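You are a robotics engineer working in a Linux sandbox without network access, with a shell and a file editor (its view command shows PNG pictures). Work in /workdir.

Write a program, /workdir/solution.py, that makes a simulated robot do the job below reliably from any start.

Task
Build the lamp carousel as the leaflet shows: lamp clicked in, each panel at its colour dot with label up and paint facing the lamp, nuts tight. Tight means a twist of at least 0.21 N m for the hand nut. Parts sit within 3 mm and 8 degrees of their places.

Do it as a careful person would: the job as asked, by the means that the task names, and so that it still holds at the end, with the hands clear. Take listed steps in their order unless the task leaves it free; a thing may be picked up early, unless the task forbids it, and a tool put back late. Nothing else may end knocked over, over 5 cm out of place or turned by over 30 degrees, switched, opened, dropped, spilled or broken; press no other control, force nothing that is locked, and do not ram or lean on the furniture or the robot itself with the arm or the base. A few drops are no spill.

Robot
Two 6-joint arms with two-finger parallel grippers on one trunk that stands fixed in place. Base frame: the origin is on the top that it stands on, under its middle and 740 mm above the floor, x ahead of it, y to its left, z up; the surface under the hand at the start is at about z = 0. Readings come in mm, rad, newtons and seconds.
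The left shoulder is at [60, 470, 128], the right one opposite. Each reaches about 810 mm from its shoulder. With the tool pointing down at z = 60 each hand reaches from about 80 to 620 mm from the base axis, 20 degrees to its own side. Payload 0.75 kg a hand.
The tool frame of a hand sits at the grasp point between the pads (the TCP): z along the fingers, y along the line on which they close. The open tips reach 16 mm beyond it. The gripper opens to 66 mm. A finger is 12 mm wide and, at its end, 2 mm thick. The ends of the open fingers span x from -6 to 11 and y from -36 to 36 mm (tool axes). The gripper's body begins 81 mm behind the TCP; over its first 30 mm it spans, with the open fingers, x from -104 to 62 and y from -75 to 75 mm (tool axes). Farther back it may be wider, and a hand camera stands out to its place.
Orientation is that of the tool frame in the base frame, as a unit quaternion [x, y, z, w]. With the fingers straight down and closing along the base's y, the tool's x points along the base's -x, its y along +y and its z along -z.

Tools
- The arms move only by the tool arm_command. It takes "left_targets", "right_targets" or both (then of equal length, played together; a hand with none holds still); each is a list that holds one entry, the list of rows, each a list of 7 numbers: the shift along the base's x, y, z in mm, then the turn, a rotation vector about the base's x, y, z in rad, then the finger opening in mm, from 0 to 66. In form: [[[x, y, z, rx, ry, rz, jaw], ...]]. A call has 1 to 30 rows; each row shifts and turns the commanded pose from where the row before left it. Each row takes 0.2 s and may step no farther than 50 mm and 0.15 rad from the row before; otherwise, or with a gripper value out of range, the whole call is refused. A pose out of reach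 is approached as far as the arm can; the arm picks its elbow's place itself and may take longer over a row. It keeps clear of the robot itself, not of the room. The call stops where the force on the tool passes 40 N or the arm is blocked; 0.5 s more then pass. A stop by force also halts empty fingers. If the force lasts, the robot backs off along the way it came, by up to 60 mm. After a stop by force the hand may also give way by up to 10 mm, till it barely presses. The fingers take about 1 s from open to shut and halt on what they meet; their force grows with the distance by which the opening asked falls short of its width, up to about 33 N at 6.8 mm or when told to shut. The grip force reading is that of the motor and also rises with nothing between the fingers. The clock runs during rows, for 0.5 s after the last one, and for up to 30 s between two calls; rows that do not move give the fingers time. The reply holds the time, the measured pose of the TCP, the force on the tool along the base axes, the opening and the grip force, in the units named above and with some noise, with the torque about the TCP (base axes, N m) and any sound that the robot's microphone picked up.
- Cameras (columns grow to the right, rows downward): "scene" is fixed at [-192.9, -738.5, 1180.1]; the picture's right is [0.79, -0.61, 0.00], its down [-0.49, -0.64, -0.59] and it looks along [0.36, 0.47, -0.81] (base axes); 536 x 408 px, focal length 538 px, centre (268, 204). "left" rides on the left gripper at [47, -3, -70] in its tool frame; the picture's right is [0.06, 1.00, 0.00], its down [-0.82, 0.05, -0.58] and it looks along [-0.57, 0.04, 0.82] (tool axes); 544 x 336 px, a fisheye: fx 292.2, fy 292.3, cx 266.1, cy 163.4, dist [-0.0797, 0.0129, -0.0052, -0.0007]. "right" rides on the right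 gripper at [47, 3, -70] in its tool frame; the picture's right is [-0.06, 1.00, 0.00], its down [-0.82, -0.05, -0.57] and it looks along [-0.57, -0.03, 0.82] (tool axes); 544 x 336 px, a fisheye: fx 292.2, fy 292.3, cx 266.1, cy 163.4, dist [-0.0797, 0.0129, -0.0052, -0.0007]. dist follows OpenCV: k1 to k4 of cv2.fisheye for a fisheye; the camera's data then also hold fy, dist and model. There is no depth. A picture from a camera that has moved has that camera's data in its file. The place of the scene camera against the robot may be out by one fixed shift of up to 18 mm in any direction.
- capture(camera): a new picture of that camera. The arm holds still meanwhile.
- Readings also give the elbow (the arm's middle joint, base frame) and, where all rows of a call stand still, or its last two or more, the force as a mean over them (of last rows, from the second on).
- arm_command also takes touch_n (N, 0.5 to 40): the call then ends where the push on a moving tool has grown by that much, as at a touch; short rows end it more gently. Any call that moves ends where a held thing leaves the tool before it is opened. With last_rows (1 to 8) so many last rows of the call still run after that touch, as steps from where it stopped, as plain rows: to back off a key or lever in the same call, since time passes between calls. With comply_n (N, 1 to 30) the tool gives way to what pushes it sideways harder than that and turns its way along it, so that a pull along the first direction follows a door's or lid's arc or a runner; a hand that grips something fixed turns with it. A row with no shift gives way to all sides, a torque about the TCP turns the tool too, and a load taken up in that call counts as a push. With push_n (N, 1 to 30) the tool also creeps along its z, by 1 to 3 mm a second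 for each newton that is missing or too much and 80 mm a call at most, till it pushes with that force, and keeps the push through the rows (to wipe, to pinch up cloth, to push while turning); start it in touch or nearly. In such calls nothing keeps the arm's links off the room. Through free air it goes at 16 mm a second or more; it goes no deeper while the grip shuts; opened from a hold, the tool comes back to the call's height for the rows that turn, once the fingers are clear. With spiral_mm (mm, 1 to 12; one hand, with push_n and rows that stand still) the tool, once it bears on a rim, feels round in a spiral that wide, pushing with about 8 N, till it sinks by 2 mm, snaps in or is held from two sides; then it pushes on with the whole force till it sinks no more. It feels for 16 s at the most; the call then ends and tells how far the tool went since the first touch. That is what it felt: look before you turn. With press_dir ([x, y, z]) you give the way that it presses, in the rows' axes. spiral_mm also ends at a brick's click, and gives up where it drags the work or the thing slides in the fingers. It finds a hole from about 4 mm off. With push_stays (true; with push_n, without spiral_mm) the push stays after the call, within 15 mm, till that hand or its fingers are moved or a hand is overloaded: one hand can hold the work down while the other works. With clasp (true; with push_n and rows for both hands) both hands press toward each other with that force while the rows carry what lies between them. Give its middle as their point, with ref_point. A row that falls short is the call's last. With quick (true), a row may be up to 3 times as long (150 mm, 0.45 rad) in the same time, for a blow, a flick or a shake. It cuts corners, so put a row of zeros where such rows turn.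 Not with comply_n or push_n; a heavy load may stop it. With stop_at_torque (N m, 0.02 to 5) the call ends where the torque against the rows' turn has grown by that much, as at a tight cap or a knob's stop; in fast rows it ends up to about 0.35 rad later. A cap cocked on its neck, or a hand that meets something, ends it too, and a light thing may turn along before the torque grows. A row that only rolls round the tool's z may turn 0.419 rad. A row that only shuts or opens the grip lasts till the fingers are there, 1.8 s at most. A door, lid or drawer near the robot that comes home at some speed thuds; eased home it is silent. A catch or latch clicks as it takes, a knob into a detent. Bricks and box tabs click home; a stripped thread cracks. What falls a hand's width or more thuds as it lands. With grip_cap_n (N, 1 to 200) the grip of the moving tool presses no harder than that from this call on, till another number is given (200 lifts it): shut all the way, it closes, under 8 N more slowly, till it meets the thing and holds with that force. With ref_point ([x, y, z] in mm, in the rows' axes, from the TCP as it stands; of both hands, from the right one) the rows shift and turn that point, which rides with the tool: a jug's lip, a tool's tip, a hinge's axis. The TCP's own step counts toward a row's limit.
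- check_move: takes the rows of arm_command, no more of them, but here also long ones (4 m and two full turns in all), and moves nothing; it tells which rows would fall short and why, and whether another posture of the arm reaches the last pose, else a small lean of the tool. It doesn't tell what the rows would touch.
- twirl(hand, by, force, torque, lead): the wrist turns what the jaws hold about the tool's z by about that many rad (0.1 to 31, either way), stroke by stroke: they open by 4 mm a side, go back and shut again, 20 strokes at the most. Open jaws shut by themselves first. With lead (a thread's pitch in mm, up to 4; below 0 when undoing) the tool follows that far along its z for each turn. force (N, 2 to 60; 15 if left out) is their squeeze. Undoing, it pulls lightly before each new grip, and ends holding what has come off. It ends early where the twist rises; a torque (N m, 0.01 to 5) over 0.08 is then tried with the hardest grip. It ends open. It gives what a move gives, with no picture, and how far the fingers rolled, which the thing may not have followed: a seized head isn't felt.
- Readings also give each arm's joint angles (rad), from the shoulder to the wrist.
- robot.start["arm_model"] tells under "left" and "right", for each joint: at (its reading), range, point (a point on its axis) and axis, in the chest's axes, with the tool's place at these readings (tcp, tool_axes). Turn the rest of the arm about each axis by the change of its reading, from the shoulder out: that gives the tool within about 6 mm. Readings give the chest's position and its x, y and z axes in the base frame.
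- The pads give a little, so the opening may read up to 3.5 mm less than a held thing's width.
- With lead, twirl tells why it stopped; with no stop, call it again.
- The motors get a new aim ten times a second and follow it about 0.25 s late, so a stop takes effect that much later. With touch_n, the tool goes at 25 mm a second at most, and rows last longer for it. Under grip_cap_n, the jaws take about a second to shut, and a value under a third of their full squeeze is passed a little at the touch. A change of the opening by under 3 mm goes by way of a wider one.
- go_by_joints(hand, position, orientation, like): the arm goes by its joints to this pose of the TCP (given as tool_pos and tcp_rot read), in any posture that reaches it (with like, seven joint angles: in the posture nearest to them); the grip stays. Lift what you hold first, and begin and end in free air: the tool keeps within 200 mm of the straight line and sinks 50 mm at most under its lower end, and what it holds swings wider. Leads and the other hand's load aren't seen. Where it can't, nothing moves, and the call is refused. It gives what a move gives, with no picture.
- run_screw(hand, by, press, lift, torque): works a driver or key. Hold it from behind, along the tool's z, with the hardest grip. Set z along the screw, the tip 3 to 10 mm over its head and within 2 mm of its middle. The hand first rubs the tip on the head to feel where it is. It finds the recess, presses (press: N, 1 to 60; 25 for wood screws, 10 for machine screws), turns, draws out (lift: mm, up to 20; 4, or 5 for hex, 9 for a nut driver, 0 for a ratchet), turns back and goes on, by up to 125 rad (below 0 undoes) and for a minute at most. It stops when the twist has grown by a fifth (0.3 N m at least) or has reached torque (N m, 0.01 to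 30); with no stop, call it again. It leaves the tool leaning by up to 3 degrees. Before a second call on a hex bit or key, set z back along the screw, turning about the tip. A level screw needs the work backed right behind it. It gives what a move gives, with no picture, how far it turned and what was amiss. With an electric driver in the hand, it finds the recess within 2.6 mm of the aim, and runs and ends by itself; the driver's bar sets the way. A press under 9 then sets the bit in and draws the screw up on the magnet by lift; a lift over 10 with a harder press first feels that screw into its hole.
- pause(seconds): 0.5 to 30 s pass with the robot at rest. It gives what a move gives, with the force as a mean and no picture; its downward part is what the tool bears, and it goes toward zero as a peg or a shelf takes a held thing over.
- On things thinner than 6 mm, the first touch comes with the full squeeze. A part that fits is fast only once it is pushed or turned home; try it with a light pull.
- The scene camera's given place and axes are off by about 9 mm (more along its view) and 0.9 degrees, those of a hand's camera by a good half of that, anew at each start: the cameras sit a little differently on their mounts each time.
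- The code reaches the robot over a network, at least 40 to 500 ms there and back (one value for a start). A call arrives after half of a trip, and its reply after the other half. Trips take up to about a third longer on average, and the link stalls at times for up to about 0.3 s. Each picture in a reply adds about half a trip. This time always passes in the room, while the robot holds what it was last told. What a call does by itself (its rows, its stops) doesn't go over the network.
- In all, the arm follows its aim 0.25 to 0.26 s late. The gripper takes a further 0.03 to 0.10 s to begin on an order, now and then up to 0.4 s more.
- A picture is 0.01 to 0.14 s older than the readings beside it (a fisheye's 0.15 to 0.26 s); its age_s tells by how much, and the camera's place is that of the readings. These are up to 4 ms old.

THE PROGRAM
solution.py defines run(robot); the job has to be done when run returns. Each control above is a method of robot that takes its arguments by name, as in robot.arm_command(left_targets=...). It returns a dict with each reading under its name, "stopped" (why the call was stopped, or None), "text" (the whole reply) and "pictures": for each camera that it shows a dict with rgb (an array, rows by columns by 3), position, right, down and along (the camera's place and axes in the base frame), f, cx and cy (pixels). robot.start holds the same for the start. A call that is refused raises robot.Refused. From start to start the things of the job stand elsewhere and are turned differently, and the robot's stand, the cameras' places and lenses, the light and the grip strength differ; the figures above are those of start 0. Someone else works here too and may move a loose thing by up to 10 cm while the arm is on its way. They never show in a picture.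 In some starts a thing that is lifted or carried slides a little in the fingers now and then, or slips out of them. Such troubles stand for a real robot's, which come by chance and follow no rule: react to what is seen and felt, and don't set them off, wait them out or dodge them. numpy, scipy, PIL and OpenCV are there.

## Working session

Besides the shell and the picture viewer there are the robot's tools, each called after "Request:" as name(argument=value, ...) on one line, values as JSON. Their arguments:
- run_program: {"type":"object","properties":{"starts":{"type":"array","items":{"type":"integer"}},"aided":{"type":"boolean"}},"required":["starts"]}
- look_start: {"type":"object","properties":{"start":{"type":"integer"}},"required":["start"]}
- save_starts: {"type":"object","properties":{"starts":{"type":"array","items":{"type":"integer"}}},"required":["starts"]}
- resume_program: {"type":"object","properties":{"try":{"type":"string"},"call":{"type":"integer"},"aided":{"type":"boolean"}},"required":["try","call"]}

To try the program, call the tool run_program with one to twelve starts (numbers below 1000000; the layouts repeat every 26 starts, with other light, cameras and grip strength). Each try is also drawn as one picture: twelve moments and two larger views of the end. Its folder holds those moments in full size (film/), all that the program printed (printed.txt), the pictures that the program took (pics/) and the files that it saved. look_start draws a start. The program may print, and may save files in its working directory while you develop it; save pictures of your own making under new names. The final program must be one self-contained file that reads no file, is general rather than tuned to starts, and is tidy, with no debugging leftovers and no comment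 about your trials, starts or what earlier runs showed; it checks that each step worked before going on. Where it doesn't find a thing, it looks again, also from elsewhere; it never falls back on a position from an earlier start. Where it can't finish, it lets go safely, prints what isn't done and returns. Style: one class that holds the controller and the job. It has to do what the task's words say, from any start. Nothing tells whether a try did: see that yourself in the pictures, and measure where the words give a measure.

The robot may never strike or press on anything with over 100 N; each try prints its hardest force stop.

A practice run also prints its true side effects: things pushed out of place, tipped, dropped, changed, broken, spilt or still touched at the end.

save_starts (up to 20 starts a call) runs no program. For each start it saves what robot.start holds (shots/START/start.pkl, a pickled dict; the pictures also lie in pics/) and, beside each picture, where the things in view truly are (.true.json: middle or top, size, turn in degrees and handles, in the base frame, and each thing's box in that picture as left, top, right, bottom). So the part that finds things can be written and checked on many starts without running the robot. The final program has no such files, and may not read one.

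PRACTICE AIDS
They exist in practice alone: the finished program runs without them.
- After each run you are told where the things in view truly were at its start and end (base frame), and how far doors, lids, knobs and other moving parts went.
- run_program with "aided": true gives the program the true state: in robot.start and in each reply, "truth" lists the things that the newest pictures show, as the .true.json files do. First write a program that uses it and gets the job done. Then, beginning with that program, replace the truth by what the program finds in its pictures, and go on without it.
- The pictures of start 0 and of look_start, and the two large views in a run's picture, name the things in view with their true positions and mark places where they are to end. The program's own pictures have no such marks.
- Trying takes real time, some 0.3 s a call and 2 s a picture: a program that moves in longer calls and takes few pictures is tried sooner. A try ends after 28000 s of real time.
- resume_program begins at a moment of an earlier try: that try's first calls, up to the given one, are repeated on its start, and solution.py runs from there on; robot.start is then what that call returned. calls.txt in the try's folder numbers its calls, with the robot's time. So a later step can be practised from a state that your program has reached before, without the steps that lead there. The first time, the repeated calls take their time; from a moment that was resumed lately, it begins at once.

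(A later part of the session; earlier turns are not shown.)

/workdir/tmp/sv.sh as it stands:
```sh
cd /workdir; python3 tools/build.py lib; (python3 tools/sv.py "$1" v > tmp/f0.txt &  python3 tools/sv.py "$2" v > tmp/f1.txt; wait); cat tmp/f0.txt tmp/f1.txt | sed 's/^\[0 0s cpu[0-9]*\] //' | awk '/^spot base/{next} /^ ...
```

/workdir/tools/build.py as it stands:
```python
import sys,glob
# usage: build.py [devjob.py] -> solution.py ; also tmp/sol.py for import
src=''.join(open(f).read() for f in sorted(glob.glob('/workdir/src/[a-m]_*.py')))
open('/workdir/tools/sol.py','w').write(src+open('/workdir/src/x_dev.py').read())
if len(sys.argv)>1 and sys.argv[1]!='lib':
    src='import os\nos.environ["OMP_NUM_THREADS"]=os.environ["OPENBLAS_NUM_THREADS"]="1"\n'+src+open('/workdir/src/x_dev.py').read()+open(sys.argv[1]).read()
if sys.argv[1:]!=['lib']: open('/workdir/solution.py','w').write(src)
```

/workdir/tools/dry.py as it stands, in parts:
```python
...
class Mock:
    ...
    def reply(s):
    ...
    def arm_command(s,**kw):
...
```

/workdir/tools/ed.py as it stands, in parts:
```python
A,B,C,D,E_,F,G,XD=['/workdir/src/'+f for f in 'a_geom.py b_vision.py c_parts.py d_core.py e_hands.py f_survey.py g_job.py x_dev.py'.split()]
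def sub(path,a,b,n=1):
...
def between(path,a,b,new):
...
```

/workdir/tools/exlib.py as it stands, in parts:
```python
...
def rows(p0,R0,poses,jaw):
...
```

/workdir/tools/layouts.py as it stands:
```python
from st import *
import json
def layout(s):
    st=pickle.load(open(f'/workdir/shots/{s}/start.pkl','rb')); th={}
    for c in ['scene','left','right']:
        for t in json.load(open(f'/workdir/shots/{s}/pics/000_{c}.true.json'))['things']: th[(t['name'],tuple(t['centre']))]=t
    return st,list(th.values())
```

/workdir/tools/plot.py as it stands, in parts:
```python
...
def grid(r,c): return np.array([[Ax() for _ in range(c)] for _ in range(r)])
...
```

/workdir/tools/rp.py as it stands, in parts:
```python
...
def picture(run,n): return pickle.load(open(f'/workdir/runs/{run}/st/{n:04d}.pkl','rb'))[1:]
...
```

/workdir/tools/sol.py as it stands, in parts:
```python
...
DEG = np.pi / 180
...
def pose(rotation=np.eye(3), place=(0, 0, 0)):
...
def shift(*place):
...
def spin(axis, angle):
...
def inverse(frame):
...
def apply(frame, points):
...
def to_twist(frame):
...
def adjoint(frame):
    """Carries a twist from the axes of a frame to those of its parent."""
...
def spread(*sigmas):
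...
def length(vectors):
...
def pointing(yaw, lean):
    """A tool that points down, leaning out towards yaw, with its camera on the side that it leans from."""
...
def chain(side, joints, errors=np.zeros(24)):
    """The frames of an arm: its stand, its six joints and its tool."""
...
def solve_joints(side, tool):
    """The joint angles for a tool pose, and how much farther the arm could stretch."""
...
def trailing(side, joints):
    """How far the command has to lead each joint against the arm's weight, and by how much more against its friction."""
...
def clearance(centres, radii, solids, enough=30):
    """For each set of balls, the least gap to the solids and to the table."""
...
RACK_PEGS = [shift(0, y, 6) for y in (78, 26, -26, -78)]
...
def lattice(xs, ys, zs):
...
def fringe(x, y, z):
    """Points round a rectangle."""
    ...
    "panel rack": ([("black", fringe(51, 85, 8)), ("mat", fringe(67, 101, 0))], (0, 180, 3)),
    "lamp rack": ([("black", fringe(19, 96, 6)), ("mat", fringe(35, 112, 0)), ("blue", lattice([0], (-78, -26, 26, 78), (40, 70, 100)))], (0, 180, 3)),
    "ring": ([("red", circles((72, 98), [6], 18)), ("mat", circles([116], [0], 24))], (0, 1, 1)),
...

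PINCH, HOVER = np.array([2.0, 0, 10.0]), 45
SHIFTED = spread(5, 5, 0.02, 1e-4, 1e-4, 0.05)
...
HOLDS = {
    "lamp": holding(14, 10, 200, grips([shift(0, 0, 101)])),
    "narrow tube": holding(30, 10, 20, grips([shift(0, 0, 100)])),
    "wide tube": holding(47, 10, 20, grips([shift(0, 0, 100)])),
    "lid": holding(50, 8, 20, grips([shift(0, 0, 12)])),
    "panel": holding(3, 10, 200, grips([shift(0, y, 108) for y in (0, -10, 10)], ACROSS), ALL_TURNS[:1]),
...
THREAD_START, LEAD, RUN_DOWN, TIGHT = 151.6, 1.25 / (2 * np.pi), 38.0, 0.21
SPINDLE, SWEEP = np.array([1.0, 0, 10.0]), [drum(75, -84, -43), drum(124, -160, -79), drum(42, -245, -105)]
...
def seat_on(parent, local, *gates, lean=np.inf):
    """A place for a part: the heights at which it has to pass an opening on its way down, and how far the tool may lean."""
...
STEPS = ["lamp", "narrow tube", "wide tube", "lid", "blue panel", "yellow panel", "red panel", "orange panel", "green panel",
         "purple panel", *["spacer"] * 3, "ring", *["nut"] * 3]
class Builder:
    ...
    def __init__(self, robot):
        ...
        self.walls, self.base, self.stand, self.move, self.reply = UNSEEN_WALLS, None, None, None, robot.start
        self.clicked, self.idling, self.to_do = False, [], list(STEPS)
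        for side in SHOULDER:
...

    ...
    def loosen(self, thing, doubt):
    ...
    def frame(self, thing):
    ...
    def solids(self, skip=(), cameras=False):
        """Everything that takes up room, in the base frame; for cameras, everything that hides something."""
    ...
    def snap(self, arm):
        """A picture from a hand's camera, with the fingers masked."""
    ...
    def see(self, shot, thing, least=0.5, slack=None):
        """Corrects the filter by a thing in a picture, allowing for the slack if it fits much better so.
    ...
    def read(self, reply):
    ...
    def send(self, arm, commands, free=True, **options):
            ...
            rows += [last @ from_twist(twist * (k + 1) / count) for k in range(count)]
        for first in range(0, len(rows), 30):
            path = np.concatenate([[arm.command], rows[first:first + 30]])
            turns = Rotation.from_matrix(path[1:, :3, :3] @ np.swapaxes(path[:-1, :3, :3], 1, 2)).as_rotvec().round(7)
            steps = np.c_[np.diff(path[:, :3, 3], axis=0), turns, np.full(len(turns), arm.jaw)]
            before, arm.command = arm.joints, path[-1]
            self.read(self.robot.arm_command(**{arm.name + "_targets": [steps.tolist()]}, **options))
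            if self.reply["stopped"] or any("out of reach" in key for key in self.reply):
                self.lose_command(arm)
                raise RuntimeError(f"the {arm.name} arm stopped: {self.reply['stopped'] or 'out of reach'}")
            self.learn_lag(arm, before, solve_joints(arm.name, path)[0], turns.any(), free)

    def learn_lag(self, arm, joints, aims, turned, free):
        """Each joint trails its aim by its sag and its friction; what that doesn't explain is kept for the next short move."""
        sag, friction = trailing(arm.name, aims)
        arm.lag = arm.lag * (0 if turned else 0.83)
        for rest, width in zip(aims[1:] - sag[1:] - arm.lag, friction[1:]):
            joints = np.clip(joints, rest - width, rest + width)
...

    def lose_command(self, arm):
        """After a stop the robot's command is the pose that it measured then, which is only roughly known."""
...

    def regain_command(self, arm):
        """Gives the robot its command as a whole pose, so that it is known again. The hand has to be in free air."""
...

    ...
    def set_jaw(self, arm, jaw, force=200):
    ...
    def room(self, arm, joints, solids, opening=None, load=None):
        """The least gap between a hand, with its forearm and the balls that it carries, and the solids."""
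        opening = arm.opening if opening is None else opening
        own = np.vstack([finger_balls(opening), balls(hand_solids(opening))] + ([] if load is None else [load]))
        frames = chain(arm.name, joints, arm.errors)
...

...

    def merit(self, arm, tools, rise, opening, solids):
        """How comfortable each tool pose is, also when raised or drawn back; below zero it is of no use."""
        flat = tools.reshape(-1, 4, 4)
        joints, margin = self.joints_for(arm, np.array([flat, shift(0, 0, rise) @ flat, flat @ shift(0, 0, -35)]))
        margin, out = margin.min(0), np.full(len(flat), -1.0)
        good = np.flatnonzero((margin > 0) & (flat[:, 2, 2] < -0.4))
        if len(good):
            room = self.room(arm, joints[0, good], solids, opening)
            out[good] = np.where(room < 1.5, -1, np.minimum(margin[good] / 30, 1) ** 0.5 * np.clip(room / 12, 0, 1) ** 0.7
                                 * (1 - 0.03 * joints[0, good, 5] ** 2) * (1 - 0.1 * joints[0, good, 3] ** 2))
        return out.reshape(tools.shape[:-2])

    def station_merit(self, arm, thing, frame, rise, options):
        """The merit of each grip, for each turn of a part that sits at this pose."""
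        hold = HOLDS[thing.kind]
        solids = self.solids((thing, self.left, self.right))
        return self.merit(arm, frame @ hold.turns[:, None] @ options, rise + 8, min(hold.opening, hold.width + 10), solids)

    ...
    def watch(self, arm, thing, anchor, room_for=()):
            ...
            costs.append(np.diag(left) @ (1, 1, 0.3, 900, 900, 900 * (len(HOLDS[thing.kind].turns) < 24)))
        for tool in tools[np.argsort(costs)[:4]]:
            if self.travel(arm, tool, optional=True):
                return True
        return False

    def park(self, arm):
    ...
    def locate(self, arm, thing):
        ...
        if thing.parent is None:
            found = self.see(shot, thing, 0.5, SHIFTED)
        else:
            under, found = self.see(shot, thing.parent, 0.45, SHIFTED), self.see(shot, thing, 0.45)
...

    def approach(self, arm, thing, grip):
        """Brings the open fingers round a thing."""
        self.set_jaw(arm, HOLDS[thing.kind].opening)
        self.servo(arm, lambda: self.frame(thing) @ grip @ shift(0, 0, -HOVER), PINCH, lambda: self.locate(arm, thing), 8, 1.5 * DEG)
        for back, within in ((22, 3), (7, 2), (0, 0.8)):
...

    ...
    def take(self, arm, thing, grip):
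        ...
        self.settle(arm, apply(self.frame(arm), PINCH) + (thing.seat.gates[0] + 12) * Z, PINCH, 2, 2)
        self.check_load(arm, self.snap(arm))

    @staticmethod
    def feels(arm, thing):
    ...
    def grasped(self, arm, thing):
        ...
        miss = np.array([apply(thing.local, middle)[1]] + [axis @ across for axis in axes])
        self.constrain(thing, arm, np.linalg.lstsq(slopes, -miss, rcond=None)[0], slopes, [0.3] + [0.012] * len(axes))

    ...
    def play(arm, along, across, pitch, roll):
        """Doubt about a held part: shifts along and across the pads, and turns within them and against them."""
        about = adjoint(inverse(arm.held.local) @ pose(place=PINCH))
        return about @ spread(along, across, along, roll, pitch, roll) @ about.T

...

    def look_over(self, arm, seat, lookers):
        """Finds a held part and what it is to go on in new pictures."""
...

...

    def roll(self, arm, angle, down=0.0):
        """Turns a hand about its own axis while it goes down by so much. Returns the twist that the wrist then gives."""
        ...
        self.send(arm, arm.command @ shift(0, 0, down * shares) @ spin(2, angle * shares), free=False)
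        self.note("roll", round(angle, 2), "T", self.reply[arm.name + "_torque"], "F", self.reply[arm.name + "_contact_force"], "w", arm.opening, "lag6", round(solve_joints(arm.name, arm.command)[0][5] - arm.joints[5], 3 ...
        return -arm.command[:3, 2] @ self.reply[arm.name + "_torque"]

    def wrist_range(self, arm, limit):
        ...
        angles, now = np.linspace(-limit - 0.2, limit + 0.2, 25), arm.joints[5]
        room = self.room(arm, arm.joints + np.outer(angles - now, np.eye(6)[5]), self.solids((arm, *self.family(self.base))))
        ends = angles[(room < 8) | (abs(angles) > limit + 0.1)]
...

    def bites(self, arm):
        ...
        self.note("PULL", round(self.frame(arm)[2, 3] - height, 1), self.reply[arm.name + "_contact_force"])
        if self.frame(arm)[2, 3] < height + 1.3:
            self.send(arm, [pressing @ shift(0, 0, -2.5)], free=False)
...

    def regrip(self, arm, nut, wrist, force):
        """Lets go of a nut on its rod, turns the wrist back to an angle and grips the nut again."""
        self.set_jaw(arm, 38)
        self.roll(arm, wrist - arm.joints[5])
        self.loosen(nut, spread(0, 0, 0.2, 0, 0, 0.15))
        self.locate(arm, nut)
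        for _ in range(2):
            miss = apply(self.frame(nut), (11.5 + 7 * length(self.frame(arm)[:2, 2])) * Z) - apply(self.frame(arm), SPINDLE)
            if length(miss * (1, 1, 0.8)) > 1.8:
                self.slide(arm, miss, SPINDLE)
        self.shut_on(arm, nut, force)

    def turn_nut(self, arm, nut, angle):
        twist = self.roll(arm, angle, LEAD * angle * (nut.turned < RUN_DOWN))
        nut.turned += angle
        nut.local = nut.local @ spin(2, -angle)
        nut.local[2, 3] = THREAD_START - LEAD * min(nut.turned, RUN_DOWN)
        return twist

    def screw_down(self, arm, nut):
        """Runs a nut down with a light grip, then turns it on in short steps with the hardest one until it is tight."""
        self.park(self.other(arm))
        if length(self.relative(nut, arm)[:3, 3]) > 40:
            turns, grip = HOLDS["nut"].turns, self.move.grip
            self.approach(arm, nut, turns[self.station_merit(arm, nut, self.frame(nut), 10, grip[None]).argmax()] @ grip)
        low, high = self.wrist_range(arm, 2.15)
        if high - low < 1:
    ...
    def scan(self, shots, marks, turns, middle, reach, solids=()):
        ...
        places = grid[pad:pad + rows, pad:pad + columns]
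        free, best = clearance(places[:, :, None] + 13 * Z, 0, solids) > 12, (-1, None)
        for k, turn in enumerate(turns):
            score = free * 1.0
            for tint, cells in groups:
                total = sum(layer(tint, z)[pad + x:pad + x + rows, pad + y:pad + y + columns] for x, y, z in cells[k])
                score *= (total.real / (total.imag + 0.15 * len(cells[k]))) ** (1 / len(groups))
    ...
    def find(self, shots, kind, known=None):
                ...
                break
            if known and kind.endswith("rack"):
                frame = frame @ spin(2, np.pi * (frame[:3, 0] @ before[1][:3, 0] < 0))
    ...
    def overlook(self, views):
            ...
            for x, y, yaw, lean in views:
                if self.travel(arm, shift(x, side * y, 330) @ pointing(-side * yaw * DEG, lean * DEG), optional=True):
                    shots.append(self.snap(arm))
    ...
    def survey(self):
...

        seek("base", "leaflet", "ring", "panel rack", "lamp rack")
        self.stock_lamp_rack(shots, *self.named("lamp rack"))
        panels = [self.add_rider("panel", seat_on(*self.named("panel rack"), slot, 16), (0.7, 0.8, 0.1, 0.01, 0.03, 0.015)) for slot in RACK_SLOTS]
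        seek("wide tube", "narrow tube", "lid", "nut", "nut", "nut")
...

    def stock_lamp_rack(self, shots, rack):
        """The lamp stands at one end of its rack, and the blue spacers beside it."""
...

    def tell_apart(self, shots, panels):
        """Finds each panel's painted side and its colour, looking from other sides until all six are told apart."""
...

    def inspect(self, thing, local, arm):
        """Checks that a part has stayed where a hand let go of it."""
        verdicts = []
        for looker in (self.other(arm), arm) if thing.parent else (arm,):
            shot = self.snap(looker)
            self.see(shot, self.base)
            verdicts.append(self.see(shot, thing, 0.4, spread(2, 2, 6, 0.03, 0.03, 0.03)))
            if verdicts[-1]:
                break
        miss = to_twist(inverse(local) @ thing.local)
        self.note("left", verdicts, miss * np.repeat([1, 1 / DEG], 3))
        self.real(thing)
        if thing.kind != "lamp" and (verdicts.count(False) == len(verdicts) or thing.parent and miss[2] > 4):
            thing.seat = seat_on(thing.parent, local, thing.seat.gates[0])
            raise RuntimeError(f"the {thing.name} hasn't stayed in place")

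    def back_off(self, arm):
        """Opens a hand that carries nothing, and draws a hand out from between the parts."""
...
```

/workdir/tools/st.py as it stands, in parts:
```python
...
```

```bash
cd /workdir; cp -r src bak/src_4; cat > tmp/e.py <<'E'
from ed import *
between(D,'        for first in range(0, len(rows), 30):','    def learn_lag','''        for first in range(0, len(rows), 30):
            path, steps = [arm.command], []
            for row in rows[first:first + 30]:
                # The robot adds up rounded steps, so the same is done here.
                way = (row - path[-1])[:3, 3].round(1)
                turn = Rotation.from_matrix(row[:3, :3] @ path[-1][:3, :3].T).as_rotvec(degrees=True).round(2) * DEG
                path.append(pose(Rotation.from_rotvec(turn).as_matrix() @ path[-1][:3, :3], path[-1][:3, 3] + way))
                steps.append([*way.tolist(), *turn.tolist(), arm.jaw])
            before, arm.command = arm.joints, path[-1]
            self.read(self.robot.arm_command(**{arm.name + "_targets": [steps]}, **options))
            if self.reply["stopped"] or any("out of reach" in key for key in self.reply):
                self.lose_commands()
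                raise RuntimeError(f"the {arm.name} arm stopped: {self.reply['stopped'] or 'out of reach'}")
            self.learn_lag(arm, before, solve_joints(arm.name, np.array(path))[0], np.array(steps)[:, 3:6].any(), free)

''')
between(D,'    def lose_command','    def regain_command','''    def lose_commands(self):
        """After a stop the robot's commands are the poses that it measured then, which are only roughly known."""
        for arm in self.arms.values():
            arm.command, arm.in_step = chain(arm.name, arm.joints + 0.5 * trailing(arm.name, arm.joints)[0])[-1], False

''')
sub(D,'''        opening = arm.opening if opening is None else opening
''','''        opening = max(arm.jaw, arm.opening * bool(arm.held)) if opening is None else opening
''')
sub(D,'''self.clicked, self.idling, self.to_do = False, [], list(STEPS)''','''self.clicked, self.idling, self.misfits, self.to_do = False, [], [], list(STEPS)''')
between(E_,'    def merit(','    def station_merit','''    def merit(self, arm, tools, rise, opening, solids):
        """How comfortable each tool pose is, also when drawn back or raised; below zero it is of no use."""
        flat = tools.reshape(-1, 4, 4)
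        joints, margin = self.joints_for(arm, np.array([flat, flat @ shift(0, 0, -HOVER), shift(0, 0, rise) @ flat]))
        margin, room = margin.min(0), np.zeros(len(flat))
        room[(margin > 0) & (flat[:, 2, 2] < STEEP)] = 12
        for postures in joints:
            good = np.flatnonzero(room > 1.5)
            if len(good):
                room[good] = np.minimum(room[good], self.room(arm, postures[good], solids, opening))
        out = np.sqrt(np.clip(margin / 30, 0, 1)) * (abs(room) / 12) ** 0.7 * (1 - 0.03 * joints[0, :, 5] ** 2) * (1 - 0.1 * joints[0, :, 3] ** 2)
        for side, tool in self.misfits:
            out *= 1 - 0.8 * (side == arm.name) * np.exp(-(((flat - tool)[:, :3] * (2, 2, 2, 0.015)) ** 2).sum((1, 2)))
        return np.where(room > 1.5, out, -1).reshape(tools.shape[:-2])

''')
sub(C,'PINCH, HOVER = np.array([2.0, 0, 10.0]), 45','PINCH, HOVER, STEEP = np.array([2.0, 0, 10.0]), 45, -0.4')
sub(E_,'''        for tool in tools[np.argsort(costs)[:4]]:
            if self.travel(arm, tool, optional=True):
                return True
        return False
''','''        return any(self.visit(arm, tool) for tool in tools[np.argsort(costs)[:4]])

    def visit(self, arm, tool):
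        """Takes a hand to a viewpoint and gets empty fingers out of the picture. Tells whether there was a way."""
        arrived = self.travel(arm, tool, optional=True)
        if arrived and arm.held is None and arm.jaw < 60:
            self.set_jaw(arm, 66)
        return arrived
''')
sub(F,'''                if self.travel(arm, shift(x, side * y, 330) @ pointing(-side * yaw * DEG, lean * DEG), optional=True):''','''                if self.visit(arm, shift(x, side * y, 330) @ pointing(-side * yaw * DEG, lean * DEG)):''')
sub(F,'''            if self.travel(arm, tool, optional=True):
                self.set_jaw(arm, 66)
''','''            if self.visit(arm, tool):
''')
sub(E_,'''            found = self.see(shot, thing, 0.5, SHIFTED)
''','''            found = self.see(shot, thing, 0.5, SHIFTED + (thing.kind == "nut") * spread(0, 0, 0, 0, 0, 0.25))
''')
sub(E_,'''        self.set_jaw(arm, HOLDS[thing.kind].opening)
        self.servo(''','''        arm.jaw = float(HOLDS[thing.kind].opening)
        self.servo(''')
sub(E_,'''        self.check_load(arm, self.snap(arm))

''','''        self.check_load(arm, self.snap(arm))

''')
sub(E_,'''slopes, [0.3] + [0.012] * len(axes))''','''slopes, [0.25] + [0.003 if thing.kind == "panel" else 0.012] * len(axes))''')
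between(E_,'        about = adjoint(inverse(arm.held.local)','    def look_over','''        about, loose = adjoint(inverse(arm.held.local) @ pose(place=PINCH)), 0.15 if arm.held.kind == "panel" else 1
        return about @ spread(along, loose * across, along, loose * roll, pitch, loose * roll) @ about.T

    def check_load(self, arm, shot):
        """Finds the part that a hand holds in a picture; it may have slid or swung."""
        if not self.feels(arm, arm.held):
            raise RuntimeError(f"the {arm.held.name} has slipped out")
        self.loosen(arm.held, self.play(arm, 0.15, 0.1, 0.002, 0.001))
        if self.see(shot, arm.held, 0.45, self.play(arm, 3, 0.7, 0.05, 0.01)) is False:
            self.see(shot, arm.held, 0.5, self.play(arm, 4, 0.7, 0.25, 0.01))

''')
sub(E_,'''self.solids((arm, *self.family(self.base))))''','''self.solids((arm, arm.held, *self.family(self.base))))''')
sub(E_,'height + 1.3:','height + 0.7:')
between(E_,'    def regrip(','    def screw_down','''    def regrip(self, arm, nut, wrist, force):
        """Lets go of a nut on its rod, turns the wrist back to an angle and grips the nut again."""
        self.set_jaw(arm, 38)
        self.roll(arm, wrist - arm.joints[5])
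        self.loosen(nut, spread(0, 0, 0.2, 0, 0, 0.15))
        self.locate(arm, nut)
        for _ in range(2):
            miss = apply(self.frame(nut), (11 + 7 * length(self.frame(arm)[:2, 2])) * Z) - apply(self.frame(arm), SPINDLE)
            if length(miss * (1, 1, 0.8)) > 1.8:
                self.slide(arm, miss, SPINDLE)
        self.shut_on(arm, nut, force)

    def turn_nut(self, arm, nut, angle):
        """Turns a nut with the big joints at ease, so that they give way to any side. Returns the twist."""
        aims = solve_joints(arm.name, arm.command)[0]
        aims[:3] = (arm.joints + trailing(arm.name, arm.joints)[0] + arm.lag)[:3]
        twist = self.roll(arm, angle, LEAD * angle * (nut.turned < RUN_DOWN), chain(arm.name, aims)[-1])
        nut.turned += angle
        nut.local = nut.local @ spin(2, -angle)
        nut.local[2, 3] = THREAD_START - LEAD * min(nut.turned, RUN_DOWN)
        return twist

''')
E
PYTHONPATH=tools python3 tmp/e.py; cat tools/ed.py; grep -n "lose_command\b" src/* tools/*.py | grep -v sol.py
```

```text
A,B,C,D,E_,F,G,XD=['/workdir/src/'+f for f in 'a_geom.py b_vision.py c_parts.py d_core.py e_hands.py f_survey.py g_job.py x_dev.py'.split()]
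def sub(path,a,b,n=1):
    s=open(path).read(); assert s.count(a)==n,(path,a,s.count(a)); open(path,'w').write(s.replace(a,b))
def between(path,a,b,new):
    s=open(path).read(); assert s.count(a)==1,(path,a,s.count(a)); i=s.index(a); j=s.index(b,i) if b else len(s); open(path,'w').write(s[:i]+new+s[j:])
```

```bash
cd /workdir; cat > tmp/e.py <<'E'
from ed import *
between(E_,'    def roll(','        self.note("roll"','''    def roll(self, arm, angle, down=0.0, lead=0.0):
        """Turns a hand about its own axis while it goes down and its joints' aims change by lead. Returns the wrist's twist."""
        start, shares = chain(arm.name, solve_joints(arm.name, arm.command)[0] + lead)[-1], np.linspace(0, 1, 2 + int(abs(angle) / 0.144))[1:]
        self.send(arm, start @ shift(0, 0, down * shares) @ spin(2, angle * shares), free=False)
''')
sub(E_,'''        self.roll(arm, wrist - arm.joints[5])
''','''        self.roll(arm, wrist - arm.joints[5], 0, nut.eased)
        nut.eased = 0
''')
between(E_,'        aims = solve_joints(arm.name, arm.command)[0]\n        aims[:3]','        nut.turned += angle','''        lead = (solve_joints(arm.name, arm.command)[0] - arm.joints - trailing(arm.name, arm.joints)[0]) * (1, 1, 1, 0, 0, 0)
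        twist = self.roll(arm, angle, LEAD * angle * (nut.turned < RUN_DOWN), -lead)
        nut.eased += lead
''')
between(E_,'        low, high = self.wrist_range(arm, 2.15)','        self.set_jaw(arm, 38)\n        self.slide(arm, -35','''        (low, high), nut.eased = self.wrist_range(arm, 2.15), 0
        if high - low < 1:
            raise RuntimeError("the hand has no room to turn the nut")
        while nut.turned < RUN_DOWN - 0.5:
            angle = min(high - low, RUN_DOWN - 0.3 - nut.turned)
            self.regrip(arm, nut, np.clip(-angle / 2, low, high - angle), 20)
            self.idling.append(self.turn_nut(arm, nut, angle))
        friction = np.median(self.idling)
        for _ in range(6):
            self.regrip(arm, nut, np.clip(-1.2, low, high - 1), 200)
            twists = [0]
            while arm.joints[5] < high and max(twists) < 1.6 * TIGHT and sum(np.array(twists) > 0.6 * TIGHT) < 6:
                twists.append(self.turn_nut(arm, nut, 0.25 if len(twists) < 5 or max(twists) > 0.3 * TIGHT else 0.5) - friction)
            self.note("TWISTS", np.round(twists, 2), "friction", round(friction, 3), "grip", self.reply[arm.name + "_gripper_force"])
            if np.mean(np.sort(twists)[-2:]) > 1.1 * TIGHT:
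                break
''')
between(G,'    def inspect(','    def back_off','''    def inspect(self, thing, local, arm):
        """Checks that a part has stayed where a hand let go of it."""
        lookers = [self.other(arm), arm, arm, self.other(arm)] if thing.parent else [arm, arm]
        for k, looker in enumerate(lookers):
            if k >= len(lookers) / 2:
                self.watch(looker, thing, self.base)
            shot = self.snap(looker)
            self.see(shot, self.base)
            if self.see(shot, thing, 0.52, spread(2, 2, 6, 0.03, 0.03, 0.03)):
                self.note("left", k, to_twist(inverse(local) @ thing.local) * np.repeat([1, 1 / DEG], 3))
                self.real(thing)
                if not thing.parent or (thing.local - local)[2, 3] < 4:
                    return
        thing.seat = seat_on(thing.parent, local, thing.seat.gates[0])
        raise RuntimeError(f"the {thing.name} hasn't stayed in place")

''')
E
PYTHONPATH=tools python3 tmp/e.py; python3 tools/build.py lib; (timeout 500 python3 tools/sv.py "021_start64" v > tmp/f0.txt &  timeout 500 python3 tools/sv.py "021_start65" v > tmp/f1.txt; wait); grep -hE "spot|confirm|ends|^021" tmp/f0.txt tmp/f1.txt | grep -v "spot base" | cut -c1-250
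```

```text
[0 0s cpu5] spot leaflet 0.89 [494. -70.   0.] 0
[0 0s cpu6] spot ring 0.84 [506. 282.  14.] 0
[0 0s cpu6] confirm ring YYYYYYY
[0 0s cpu6] confirm ring YYYYYYY
[0 0s cpu7] spot ring stand 0.61 [504. 283.   0.] 33
[0 0s cpu7] spot panel rack 0.76 [230. 254.   0.] 174
[0 0s cpu8] confirm panel rack YYYYY.Y
[0 0s cpu9] spot lamp rack 0.72 [ 338. -234.    0.] 9
[0 0s cpu9] confirm lamp rack Y.Y.YYY
[0 0s cpu9] ends [np.float64(0.11844734583143546), np.float64(0.652057942920232)]
[0 0s cpu10] confirm lamp rack Y.Y.YYY
[0 0s cpu10] spot wide tube 0.79 [ 426. -338.    0.] 0
[0 0s cpu11] confirm wide tube ..Y.YY.
[0 0s cpu11] spot narrow tube 0.82 [ 194. -382.    0.] 0
[0 0s cpu12] confirm narrow tube ....YY.
[0 0s cpu12] spot lid 0.86 [446. -50.   0.] 0
[0 0s cpu13] confirm lid YYYYYYY
[0 0s cpu13] spot nut 0.96 [ 262. -166.    0.] 0
[0 0s cpu13] confirm nut ..Y.YYY
[0 0s cpu14] spot nut 0.94 [  86. -190.    0.] 0
[0 0s cpu14] confirm nut .Y.YYY.
[0 0s cpu14] spot nut 0.93 [ 202. -194.    0.] 0
[0 0s cpu15] confirm nut ....YY.
021_start64 ok cpu15 base 2/0, leaflet[494. -70.]0, ring 3/-0, ring stand[504. 283.]33, panel rack[229. 253.]172, lamp rack[ 338. -234.]8, lamp 1, spacer 2, spacer 1, spacer 2, orange 2/-0, red pa 2/-0, purple 2/-0, blue p 1/-0, green  4/-0, yellow 1
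[0 0s cpu5] spot leaflet 0.68 [502. -54.   0.] 0
[0 0s cpu5] spot ring 0.88 [430. 334.  14.] 0
[0 0s cpu5] confirm ring YYYYY.Y
[0 0s cpu6] confirm ring YYYYY.Y
[0 0s cpu6] spot ring stand 0.69 [427. 336.   0.] 42
[0 0s cpu7] spot panel rack 0.73 [170. 298.   0.] 27
[0 0s cpu7] confirm panel rack YY.YYYY
[0 0s cpu8] spot lamp rack 0.66 [ 434. -194.    0.] 168
[0 0s cpu9] confirm lamp rack Y.YYYYY
[0 0s cpu9] ends [np.float64(0.6454256182029471), np.float64(0.11468479190962826)]
[0 0s cpu9] confirm lamp rack Y.YYYYY
[0 0s cpu10] spot wide tube 0.8 [450. -18.   0.] 0
[0 0s cpu10] confirm wide tube YYYYYYY
[0 0s cpu11] spot narrow tube 0.84 [ 282. -314.    0.] 0
[0 0s cpu11] confirm narrow tube ..Y.YY.
[0 0s cpu12] spot lid 0.87 [ 326. -386.    0.] 0
[0 0s cpu12] confirm lid ..Y.Y..
[0 0s cpu12] spot nut 0.96 [ 90. -82.   0.] 0
[0 0s cpu13] confirm nut YYYYYYY
[0 0s cpu13] spot nut 0.96 [ 270. -210.    0.] 0
[0 0s cpu13] confirm nut Y.Y.YY.
[0 0s cpu14] spot nut 0.94 [  94. -134.    0.] 0
[0 0s cpu14] confirm nut YY.YYYY
021_start65 look_at cpu14 base 6/1, leaflet[502. -54.]0, ring 5/1, ring stand[427. 336.]42, panel rack[171. 298.]26, lamp rack[ 435. -195.]-14, lamp 7, spacer 7, spacer 8, spacer 8, wide t 7, narrow 9, lid 9, nut 8/-0, nut?[ 270. -209.], nut?[  95. -
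```

```bash
cd /workdir; sed -i 's/count=8/count=9/' tools/sv.py; (timeout 500 python3 tools/sv.py "021_start64" v > tmp/f0.txt &  timeout 500 python3 tools/sv.py "021_start65" v > tmp/f1.txt; wait); grep -hE "rack|ends|^021" tmp/f0.txt tmp/f1.txt | grep -v "spot base" | cut -c1-200; grep -E "spot (panel|lamp)" runs/021_start6[45]/dev.txt | head
```

```text
[0 0s cpu8] spot panel rack 0.76 [230. 250.   0.] 174
[0 0s cpu8]   l sees panel rack n126 sh0.95 sur1.6 [ 3.7 -0.9 -0.2] [-0.1 -0.1 -2.3] sg [4.5 4.5 1.1] [0.2 0.2 2.9]
[0 0s cpu8]   l sees panel rack n126 sh0.59 sur0.4 [-0.3  0.1 -0.2] [ 0.  -0.   0.2] sg [2.  2.2 1. ] [0.2 0.2 0.3]
[0 0s cpu8]   l sees panel rack n29 sh0.87 sur0.5 [-1.  -0.3 -0.1] [-0.   0.1 -0. ] sg [1.7 1.7 1. ] [0.2 0.2 0.2]
[0 0s cpu8]   l sees panel rack n121 sh0.62 sur0.3 [ 0.3 -0.6 -0.1] [-0.  -0.   0.1] sg [1.5 1.7 1. ] [0.2 0.2 0.2]
[0 0s cpu8]   r sees panel rack n82 sh0.93 sur0.6 [-1.9 -0.  -0.6] [ 0.   0.1 -0.1] sg [2.7 1.8 2.5] [0.2 0.2 0.3]
[0 0s cpu8]   r no view of panel rack
[0 0s cpu8]   r sees panel rack n82 sh0.82 sur0.2 [-0.8 -0.3 -0. ] [-0.   0.  -0.1] sg [2.1 1.7 1.7] [0.2 0.2 0.2]
[0 0s cpu8]   r no view of panel rack
[0 0s cpu8] confirm panel rack YYYYY.Y.
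[0 0s cpu10] spot lamp rack 0.75 [ 346. -286.    0.] 9
[0 0s cpu10]   l no view of lamp rack
[0 0s cpu10]   l no view of lamp rack
[0 0s cpu10]   l sees lamp rack n113 sh0.66 sur0.8 [-0.5 -2.6  1.1] [-0.1  0.  -0.9] sg [4.9 4.4 1.8] [0.2 0.2 2.3]
[0 0s cpu10]   l no view of lamp rack
[0 0s cpu10]   r sees lamp rack n93 sh0.46 sur1.1 [-1.7  2.7 -0. ] [ 0.1  0.1 -0.1] sg [2.5 3.5 1.3] [0.2 0.2 0.3]
[0 0s cpu10]   r sees lamp rack n91 sh0.69 sur3.0 [-1.2  5.6 -0.4] [0.1 0.1 0.1] sg [2.5 3.6 1.5] [0.2 0.2 0.3]
[0 0s cpu10]   r sees lamp rack n32 sh0.57 sur0.3 [-0.7  0.8 -0. ] [ 0.  0. -0.] sg [1.9 2.1 1.2] [0.2 0.2 0.2]
[0 0s cpu10]   r sees lamp rack n84 sh0.74 sur0.5 [-0.9 -0.1  0.1] [-0.   0.1 -0.1] sg [1.6 1.8 1.1] [0.2 0.2 0.2]
[0 0s cpu10] confirm lamp rack ..Y.nYYY
[0 0s cpu10] ends [np.float64(0.48255746321450094), np.float64(0.3340237352222716)]
[0 0s cpu10]   l no view of lamp rack
[0 0s cpu10]   l no view of lamp rack
[0 0s cpu10]   l sees lamp rack n109 sh0.68 sur0.5 [-0.9 -1.5 -0.8] [-0.1  0.   0. ] sg [3.3 2.7 1.8] [0.2 0.2 1.2]
[0 0s cpu10]   l no view of lamp rack
[0 0s cpu10]   r sees lamp rack n80 sh0.54 sur1.7 [ 1.  -3.2  0.3] [-0.1 -0.  -0. ] sg [2.2 2.7 1.3] [0.2 0.2 0.3]
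[0 0s cpu10]   r sees lamp rack n79 sh0.70 sur0.3 [ 0.1  0.5 -0.1] [ 0.1 -0.   0.1] sg [1.9 2.3 1.4] [0.2 0.2 0.2]
[0 0s cpu10]   r sees lamp rack n30 sh0.57 sur0.1 [ 0.  -0.4 -0. ] [-0. -0.  0.] sg [1.7 1.8 1.2] [0.2 0.2 0.2]
[0 0s cpu10]   r sees lamp rack n80 sh0.78 sur0.2 [0.3 0.1 0.1] [ 0.  -0.  -0.1] sg [1.5 1.7 1.1] [0.2 0.2 0.2]
[0 0s cpu10] confirm lamp rack ..Y.YYYY
021_start64 ok cpu16 base 2/0, leaflet[494. -66.]0, ring 2/0, ring stand[498. 281.]33, panel rack[228. 251.]172, lamp rack[ 345. -281.]-172, lamp?[ 356. -358.], spacer 6, spacer 6, spacer 6, orange 1/
[0 0s cpu8] spot panel rack 0.74 [ 470. -194.    0.] 168
[0 0s cpu8]   l sees panel rack n40 sh0.83 sur0.4 [-0.9 -0.9 -0.1] [-0.   0.  -1.7] sg [5.  4.7 2.4] [0.2 0.2 2.9]
[0 0s cpu8]   l no view of panel rack
[0 0s cpu8]   l sees panel rack n75 sh0.72 sur0.4 [0.1 1.4 0.6] [ 0.1 -0.  -0.2] sg [3.5 3.6 1.7] [0.2 0.2 0.5]
[0 0s cpu8]   l sees panel rack n24 sh0.46 sur0.7 [0.7 1.4 1. ] [ 0.1  0.  -0.1] sg [2.6 2.3 1.8] [0.2 0.2 0.3]
[0 0s cpu8]   r sees panel rack n49 sh0.96 sur1.5 [ 3.2  0.  -0.9] [ 0.1 -0.1 -0. ] sg [2.8 2.7 1.6] [0.2 0.2 0.3]
[0 0s cpu8]   r sees panel rack n84 sh0.59 sur1.1 [ 0.1  1.7 -0.9] [ 0.2 -0.   0.1] sg [2.2 2.6 1.8] [0.2 0.2 0.2]
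[0 0s cpu8]   r sees panel rack n48 sh0.81 sur0.8 [-1.1  0.8  0.2] [ 0.   0.1 -0.1] sg [1.8 1.9 1.2] [0.2 0.2 0.2]
[0 0s cpu8]   r sees panel rack n60 sh0.79 sur0.3 [ 0.8 -0.  -0.1] [ 0.  -0.1 -0. ] sg [1.6 1.8 1.2] [0.2 0.2 0.2]
[0 0s cpu8] confirm panel rack Y.Y.YYYY
[0 0s cpu10] spot lamp rack 0.59 [ 414. -298.    0.] 171
[0 0s cpu10]   l no view of lamp rack
[0 0s cpu10]   l no view of lamp rack
[0 0s cpu10]   l sees lamp rack n77 sh0.31 sur4.6 [ 2.9  1.2 -0.2] [-0.  -0.  -4.8] sg [4.8 4.5 1.9] [0.2 0.2 2.3]
[0 0s cpu10]   l no view of lamp rack
[0 0s cpu10]   r sees lamp rack n69 sh0.32 sur5.9 [ 3.4 -4.9  0.2] [-0.1 -0.  -4.6] sg [4.6 4.5 1.4] [0.2 0.2 2.3]
[0 0s cpu10]   r sees lamp rack n51 sh0.58 sur7.8 [ 3.3 -8.2 -0.1] [-0.1 -0.  -4.6] sg [4.6 4.6 1.6] [0.2 0.2 2.3]
[0 0s cpu10]   r no view of lamp rack
[0 0s cpu10]   r sees lamp rack n43 sh0.47 sur1.1 [ 0.9 -0.5  0.1] [-0.  -0.  -0.4] sg [2.5 2.5 1.2] [0.2 0.2 0.4]
[0 0s cpu10] confirm lamp rack ..n.nY.n
[0 0s cpu11] spot lamp rack 0.51 [ 438. -298.    0.] 6
[0 0s cpu11]   l no view of lamp rack
[0 0s cpu11]   l no view of lamp rack
[0 0s cpu11]   l sees lamp rack n63 sh0.56 sur14.6 [ 4.1 -1.4  0.6] [-0.1 -0.   8.6] sg [4.8 4.4 1.9] [0.2 0.2 2.3]
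[0 0s cpu11]   l no view of lamp rack
[0 0s cpu11]   r sees lamp rack n52 sh0.04 sur0.2 [ 0.9 -0.3  0.2] [ 0. -0. -0.] sg [2.5 4.1 1.5] [0.2 0.2 0.5]
[0 0s cpu11]   r sees lamp rack n48 sh0.08 sur0.2 [ 0.1 -0.9  0.1] [ 0.  -0.  -0.2] sg [2.5 4.1 1.6] [0.2 0.2 0.5]
[0 0s cpu11]   r no view of lamp rack
[0 0s cpu11]   r sees lamp rack n19 sh0.14 sur0.2 [-0.2 -1.8  0. ] [-0.  0. -0.] sg [2.5 4.  1.2] [0.2 0.2 0.5]
[0 0s cpu11] confirm lamp rack ..Y.nn..
[0 0s cpu13] spot lamp rack 0.44 [ 394. -294.    0.] 156
[0 0s cpu13]   l no view of lamp rack
[0 0s cpu13]   l no view of lamp rack
[0 0s cpu13]   l sees lamp rack n77 sh0.17 sur0.9 [-2.6  2.5  1.1] [0.1 0.1 0. ] sg [4.7 4.5 1.8] [0.2 0.2 2.3]
[0 0s cpu13]   l no view of lamp rack
[0 0s cpu13]   r sees lamp rack n65 sh0.10 sur1.0 [-2.4 -1.5  0.1] [-0.   0.   1.7] sg [4.5 4.5 1.4] [0.2 0.2 2.3]
[0 0s cpu13]   r sees lamp rack n53 sh0.50 sur29.2 [-14.8  -0.3   1.7] [0.  0.2 9.7] sg [4.5 4.6 1.5] [0.2 0.2 2.3]
[0 0s cpu13]   r no view of lamp rack
[0 0s cpu13]   r sees lamp rack n52 sh0.14 sur3.1 [-3.5 -3.2 -0.1] [-0.   0.   3.3] sg [4.5 4.5 1.2] [0.2 0.2 2.3]
[0 0s cpu13] confirm lamp rack ..n.nn.n
021_start65 more views cpu13 base 7/1, leaflet[502. -54.]0, ring 6/1, ring stand[427. 335.]42, panel rack[ 469. -195.]166
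runs/021_start64/dev.txt:[22 53s cpu10] spot panel rack 0.76 [230. 250.   0.] 174
runs/021_start64/dev.txt:[22 53s cpu12] spot lamp rack 0.75 [ 346. -286.    0.] 9
runs/021_start65/dev.txt:[22 54s cpu10] spot panel rack 0.74 [ 470. -194.    0.] 168
runs/021_start65/dev.txt:[22 54s cpu12] spot lamp rack 0.59 [ 414. -298.    0.] 171
```

```bash
cd /workdir; cat > tmp/e.py <<'E'
from ed import *
sub(C,'''("mat", fringe(35, 112, 0)), ("blue", lattice([0], (-78, -26, 26, 78), (40, 70, 100)))], (0, 180, 3)),''',
'''("mat", fringe(35, 112, 0)), ("blue", lattice([0], (-78, -26, 26), (40, 70, 100))),
                   ("black", lattice((-18, 18), (66, 80, 94), [6])), ("mat", lattice((-15, 0, 15), (-114, -130), [0]))], (0, 360, 3)),''')
sub(F,'''        free, best = clearance(places[:, :, None] + 13 * Z, 0, solids) > 12, (-1, None)
        for k, turn in enumerate(turns):
            score = free * 1.0
''','''        free, best = clearance(places[:, :, None] + 13 * Z, 0, solids) > 12, (-1, None)
        bare = np.float32(clearance(grid[:, :, None] + 3 * Z, 0, solids, 3) > 0)
        for k, turn in enumerate(turns):
            score = free * (sum(bare[pad + x:pad + x + rows, pad + y:pad + y + columns] for x, y, _ in groups[0][1][k]) / len(marks[0][1])) ** 3
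''')
sub(F,'''        seek("base", "leaflet", "ring", "panel rack", "lamp rack")
        self.stock_lamp_rack(shots, *self.named("lamp rack"))
''','''        seek("base", "leaflet", "ring", "lamp rack")
        self.add_rider("lamp", seat_on(*self.named("lamp rack"), RACK_PEGS[0], 14), (0.5, 0.5, 0.1, 0.015, 0.015, 1e-4))
        for peg in RACK_PEGS[1:]:
            self.add_rider("spacer", seat_on(*self.named("lamp rack"), peg, 30), (0.5, 0.5, 0.1, 0.01, 0.01, 1e-4))
        seek("panel rack")
''')
between(F,'    def stock_lamp_rack','    def tell_apart','')
sub(F,'''            if known and kind.endswith("rack"):''','''            if known and kind == "panel rack":''')
E
PYTHONPATH=tools python3 tmp/e.py; time bash tmp/sv.sh "021_start5*" "021_start6*" | cut -c1-200; grep -hE "^021" tmp/f0.txt tmp/f1.txt | sed 's/leaflet[^,]*, //; s/ring stand[^,]*, //' | cut -c1-260
```

```text
021_start54 look_at cpu18  leaf 0.82 ring 0.88 ring 0.7 lamp 0.74 pane 0.78 wide 0.79 narr 0.86 lid 0.93 | nut 0.95 [294.-358. 0.96 0.99 1.00 1.00 | nut 0.95 [162.-190. 0.94 0.93 0.98 0.96 0.98 0.99 |
021_start56 ok cpu36  leaf 0.81 ring 0.76 ring 0.62 lamp 0.72 pane 0.76 wide 0.8 narr 0.77 lid 0.93 | nut 0.97 [238.-174. 0.91 0.98 0.99 0.98 1.00 1.00 | nut 0.95 [250.-250. 0.99 0.95 0.94 0.99 | nut 
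021_start57 look_at cpu50  leaf 0.87 ring 0.91 ring 0.72 lamp 0.78 pane 0.78 wide 0.8 narr 0.83 lid 0.89 | nut 0.97 [122.-134. 0.96 0.99 0.99 0.99 0.96 0.99 0.99 | nut 0.95 [214.-222. 0.96 0.94 0.98 0
021_start58 look_at cpu64  leaf 0.86 ring 0.87 ring 0.71 lamp 0.82 pane 0.77 wide 0.8 narr 0.84 lid 0.92 | nut 0.95 [234.-106. 0.96 1.00 0.98 0.99 0.94 | nut 0.94 [18.-142. 0.93 0.94 0.99 0.98 0.98 | 
021_start59 look_at cpu78  leaf 0.79 ring 0.91 ring 0.74 lamp 0.82 pane 0.78 wide 0.8 narr 0.84 lid 0.86 | nut 0.96 [310.-314. 0.99 0.94 0.98 0.99 | nut 0.95 [294.-258. 0.89 0.93 0.96 1.00 0.99 | nut 
021_start60 ok cpu18  leaf 0.8 ring 0.87 ring 0.62 lamp 0.83 pane 0.72 wide 0.81 narr 0.81 lid 0.89 | nut 0.95 [190.-206. 0.94 0.87 0.91 0.94 | nut 0.93 [182.-358. 1.00 0.97 1.00 | nut 0.92 [126.-198.
021_start61 look_at cpu36  leaf 0.82 ring 0.81 ring 0.59 lamp 0.76 pane 0.79 wide 0.76 narr 0.8 lid 0.93 | nut 0.96 [274.-294. 1.00 0.99 0.99 1.00 | nut 0.96 [258.-346. 0.96 0.99 0.97 0.99 | nut 0.96 
021_start62 look_at cpu50  leaf 0.75 ring 0.91 ring 0.68 lamp 0.87 pane 0.73 wide 0.78 narr 0.82 lid 0.94 | nut 0.95 [250.-158. 0.96 0.99 0.97 0.99 0.98 0.98 | nut 0.93 [50.-190. 0.91 0.91 1.00 0.99 1
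021_start63 ok cpu65  leaf 0.9 ring 0.88 ring 0.67 lamp 0.82 pane 0.77 wide 0.77 narr 0.81 lid 0.93 | nut 0.96 [170.-174. 0.92 0.98 0.99 1.00 0.98 | nut 0.96 [74.-130. 0.94 0.98 0.98 0.99 0.97 0.99 1.
021_start64 ok cpu79  leaf 0.88 ring 0.85 ring 0.58 lamp 0.83 pane 0.76 wide 0.79 narr 0.82 lid 0.88 | nut 0.97 [258.-166. 1.00 0.99 0.98 1.00 0.98 | nut 0.95 [198.-198. 1.00 1.00 1.00 | nut 0.93 [82.
021_start65 look_at cpu94  leaf 0.67 ring 0.88 ring 0.67 lamp 0.78 pane 0.74 wide 0.79 narr 0.85 lid 0.9 | nut 0.96 [90.-82. 0.98 0.95 1.00 0.99 0.92 0.98 1.00 1.00 | nut 0.96 [270.-210. 0.90 1.00 0.9
021_start68 ok cpu108  leaf 0.85 ring 0.9 ring 0.69 lamp 0.81 pane 0.75 wide 0.83 narr 0.87 lid 0.89 | nut 0.95 [150.-202. 0.95 1.00 0.99 0.99 0.98 | nut 0.95 [158.-130. 1.00 0.99 1.00 0.99 0.98 0.98 
021_start54 look_at cpu18 base 4/0, ring 5/-0, lamp rack[ 428. -281.]10, lamp 4, spacer 5, spacer 4, spacer 4, panel rack[166. 266.]2, wide t 4, narrow 4, lid 3, nut?[ 292. -356.], nut 3/5, nut?[  74. -312.]
021_start56 ok cpu36 base 13/-1, ring 14/-2, lamp rack[ 326. -264.]-7, lamp 18, spacer 19, spacer 19, spacer?[ 316. -341.], panel rack[262. 234.]3, yellow 6/-2, green  7/-2, blue p 7/-2, purple 8/-2, red pa 9/-2, orange 9/-2, wide t 12, narrow tube?[ 484. -411
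021_start57 look_at cpu50 base 3/-0, ring 4/0, lamp rack[ 363. -283.]0, lamp 3, spacer 2, spacer 3, spacer 2, panel rack[185. 226.]159, wide t 3, narrow 3, lid 4, nut 3/4, nut?[ 215. -224.], nut?[ 273. -333.]
021_start58 look_at cpu64 base 5/0, ring 8/0, lamp rack[ 298. -209.]3, lamp 5, spacer 4, spacer 3, spacer 3, panel rack[126. 273.]10, wide t 4, narrow 5, lid 4, nut?[ 234. -106.], nut?[  20. -142.], nut 4/5
021_start59 look_at cpu78 base 2/-0, ring 6/-1, lamp rack[ 369. -259.]-0, lamp 4, spacer 4, spacer 4, spacer 4, panel rack[168. 262.]166, wide t 5, narrow 3, lid 7, nut?[ 309. -313.], nut 3/-1, nut?[ 100. -216.]
021_start60 ok cpu18 base 2/0, ring 3/1, lamp rack[ 360. -297.]-14, lamp 1, spacer 1, spacer 1, spacer 1, panel rack[234. 289.]19, yellow 3/-0, green  2/-0, blue p 3/-0, purple 4/-0, red pa 3/-0, orange 3/-0, wide t 1, narrow 1, lid 2, nut?[ 191. -204.], nut?[
021_start61 look_at cpu36 base 5/0, ring 4/-0, lamp rack[ 404. -268.]26, lamp 5, spacer 6, spacer 5, spacer 6, panel rack[151. 244.]164, wide t 5, narrow 5, lid 5, nut?[ 275. -293.], nut?[ 259. -344.], nut 5/-10
021_start62 look_at cpu50 base 6/-0, ring 6/-1, lamp rack[ 406. -286.]-21, lamp 9, spacer 9, spacer 8, spacer 9, panel rack[174. 265.]21, wide t 7, narrow 8, lid 8, nut 8/4, nut?[  52. -190.], nut?[  44. -287.]
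021_start63 ok cpu65 base 4/0, ring 4/0, lamp rack[ 296. -216.]15, lamp 4, spacer 4, spacer 4, spacer 4, panel rack[194. 275.]174, orange 5/0, red pa 6/0, purple 6/0, blue p 6/0, green  2/0, yellow 6/0, wide t 4, narrow 4, lid 5, nut 4/0, nut?[  76. -129.], nu
021_start64 ok cpu79 base 3/0, ring 4/-0, lamp rack[ 336. -236.]8, lamp 3, spacer 3, spacer 2, spacer 2, panel rack[227. 251.]172, orange 2/-0, red pa 2/-0, purple 2/-0, blue p 2/-0, green  6/-0, yellow 2/-0, wide t 3, narrow 3, lid 3, nut?[ 259. -167.], nut 3
021_start65 look_at cpu94 base 7/1, ring 6/1, lamp rack[ 435. -197.]-14, lamp 7, spacer 8, spacer 8, spacer 9, panel rack[171. 296.]26, wide t 7, narrow 10, lid 10, nut 9/3, nut?[ 270. -210.], nut?[  95. -136.]
021_start68 ok cpu108 base 5/-0, ring 9/-1, lamp rack[ 371. -260.]-0, lamp 6, spacer 5, spacer 5, spacer 5, panel rack[241. 286.]178, orange 9/-1, red pa 10/-1, purple 10/-1, blue p 8/-1, green  6/-1, yellow 10/-1, wide t 2, narrow 5, lid 5, nut?[ 151. -201.],
real	1m49.782s
user	3m2.684s
sys	0m4.964s
```

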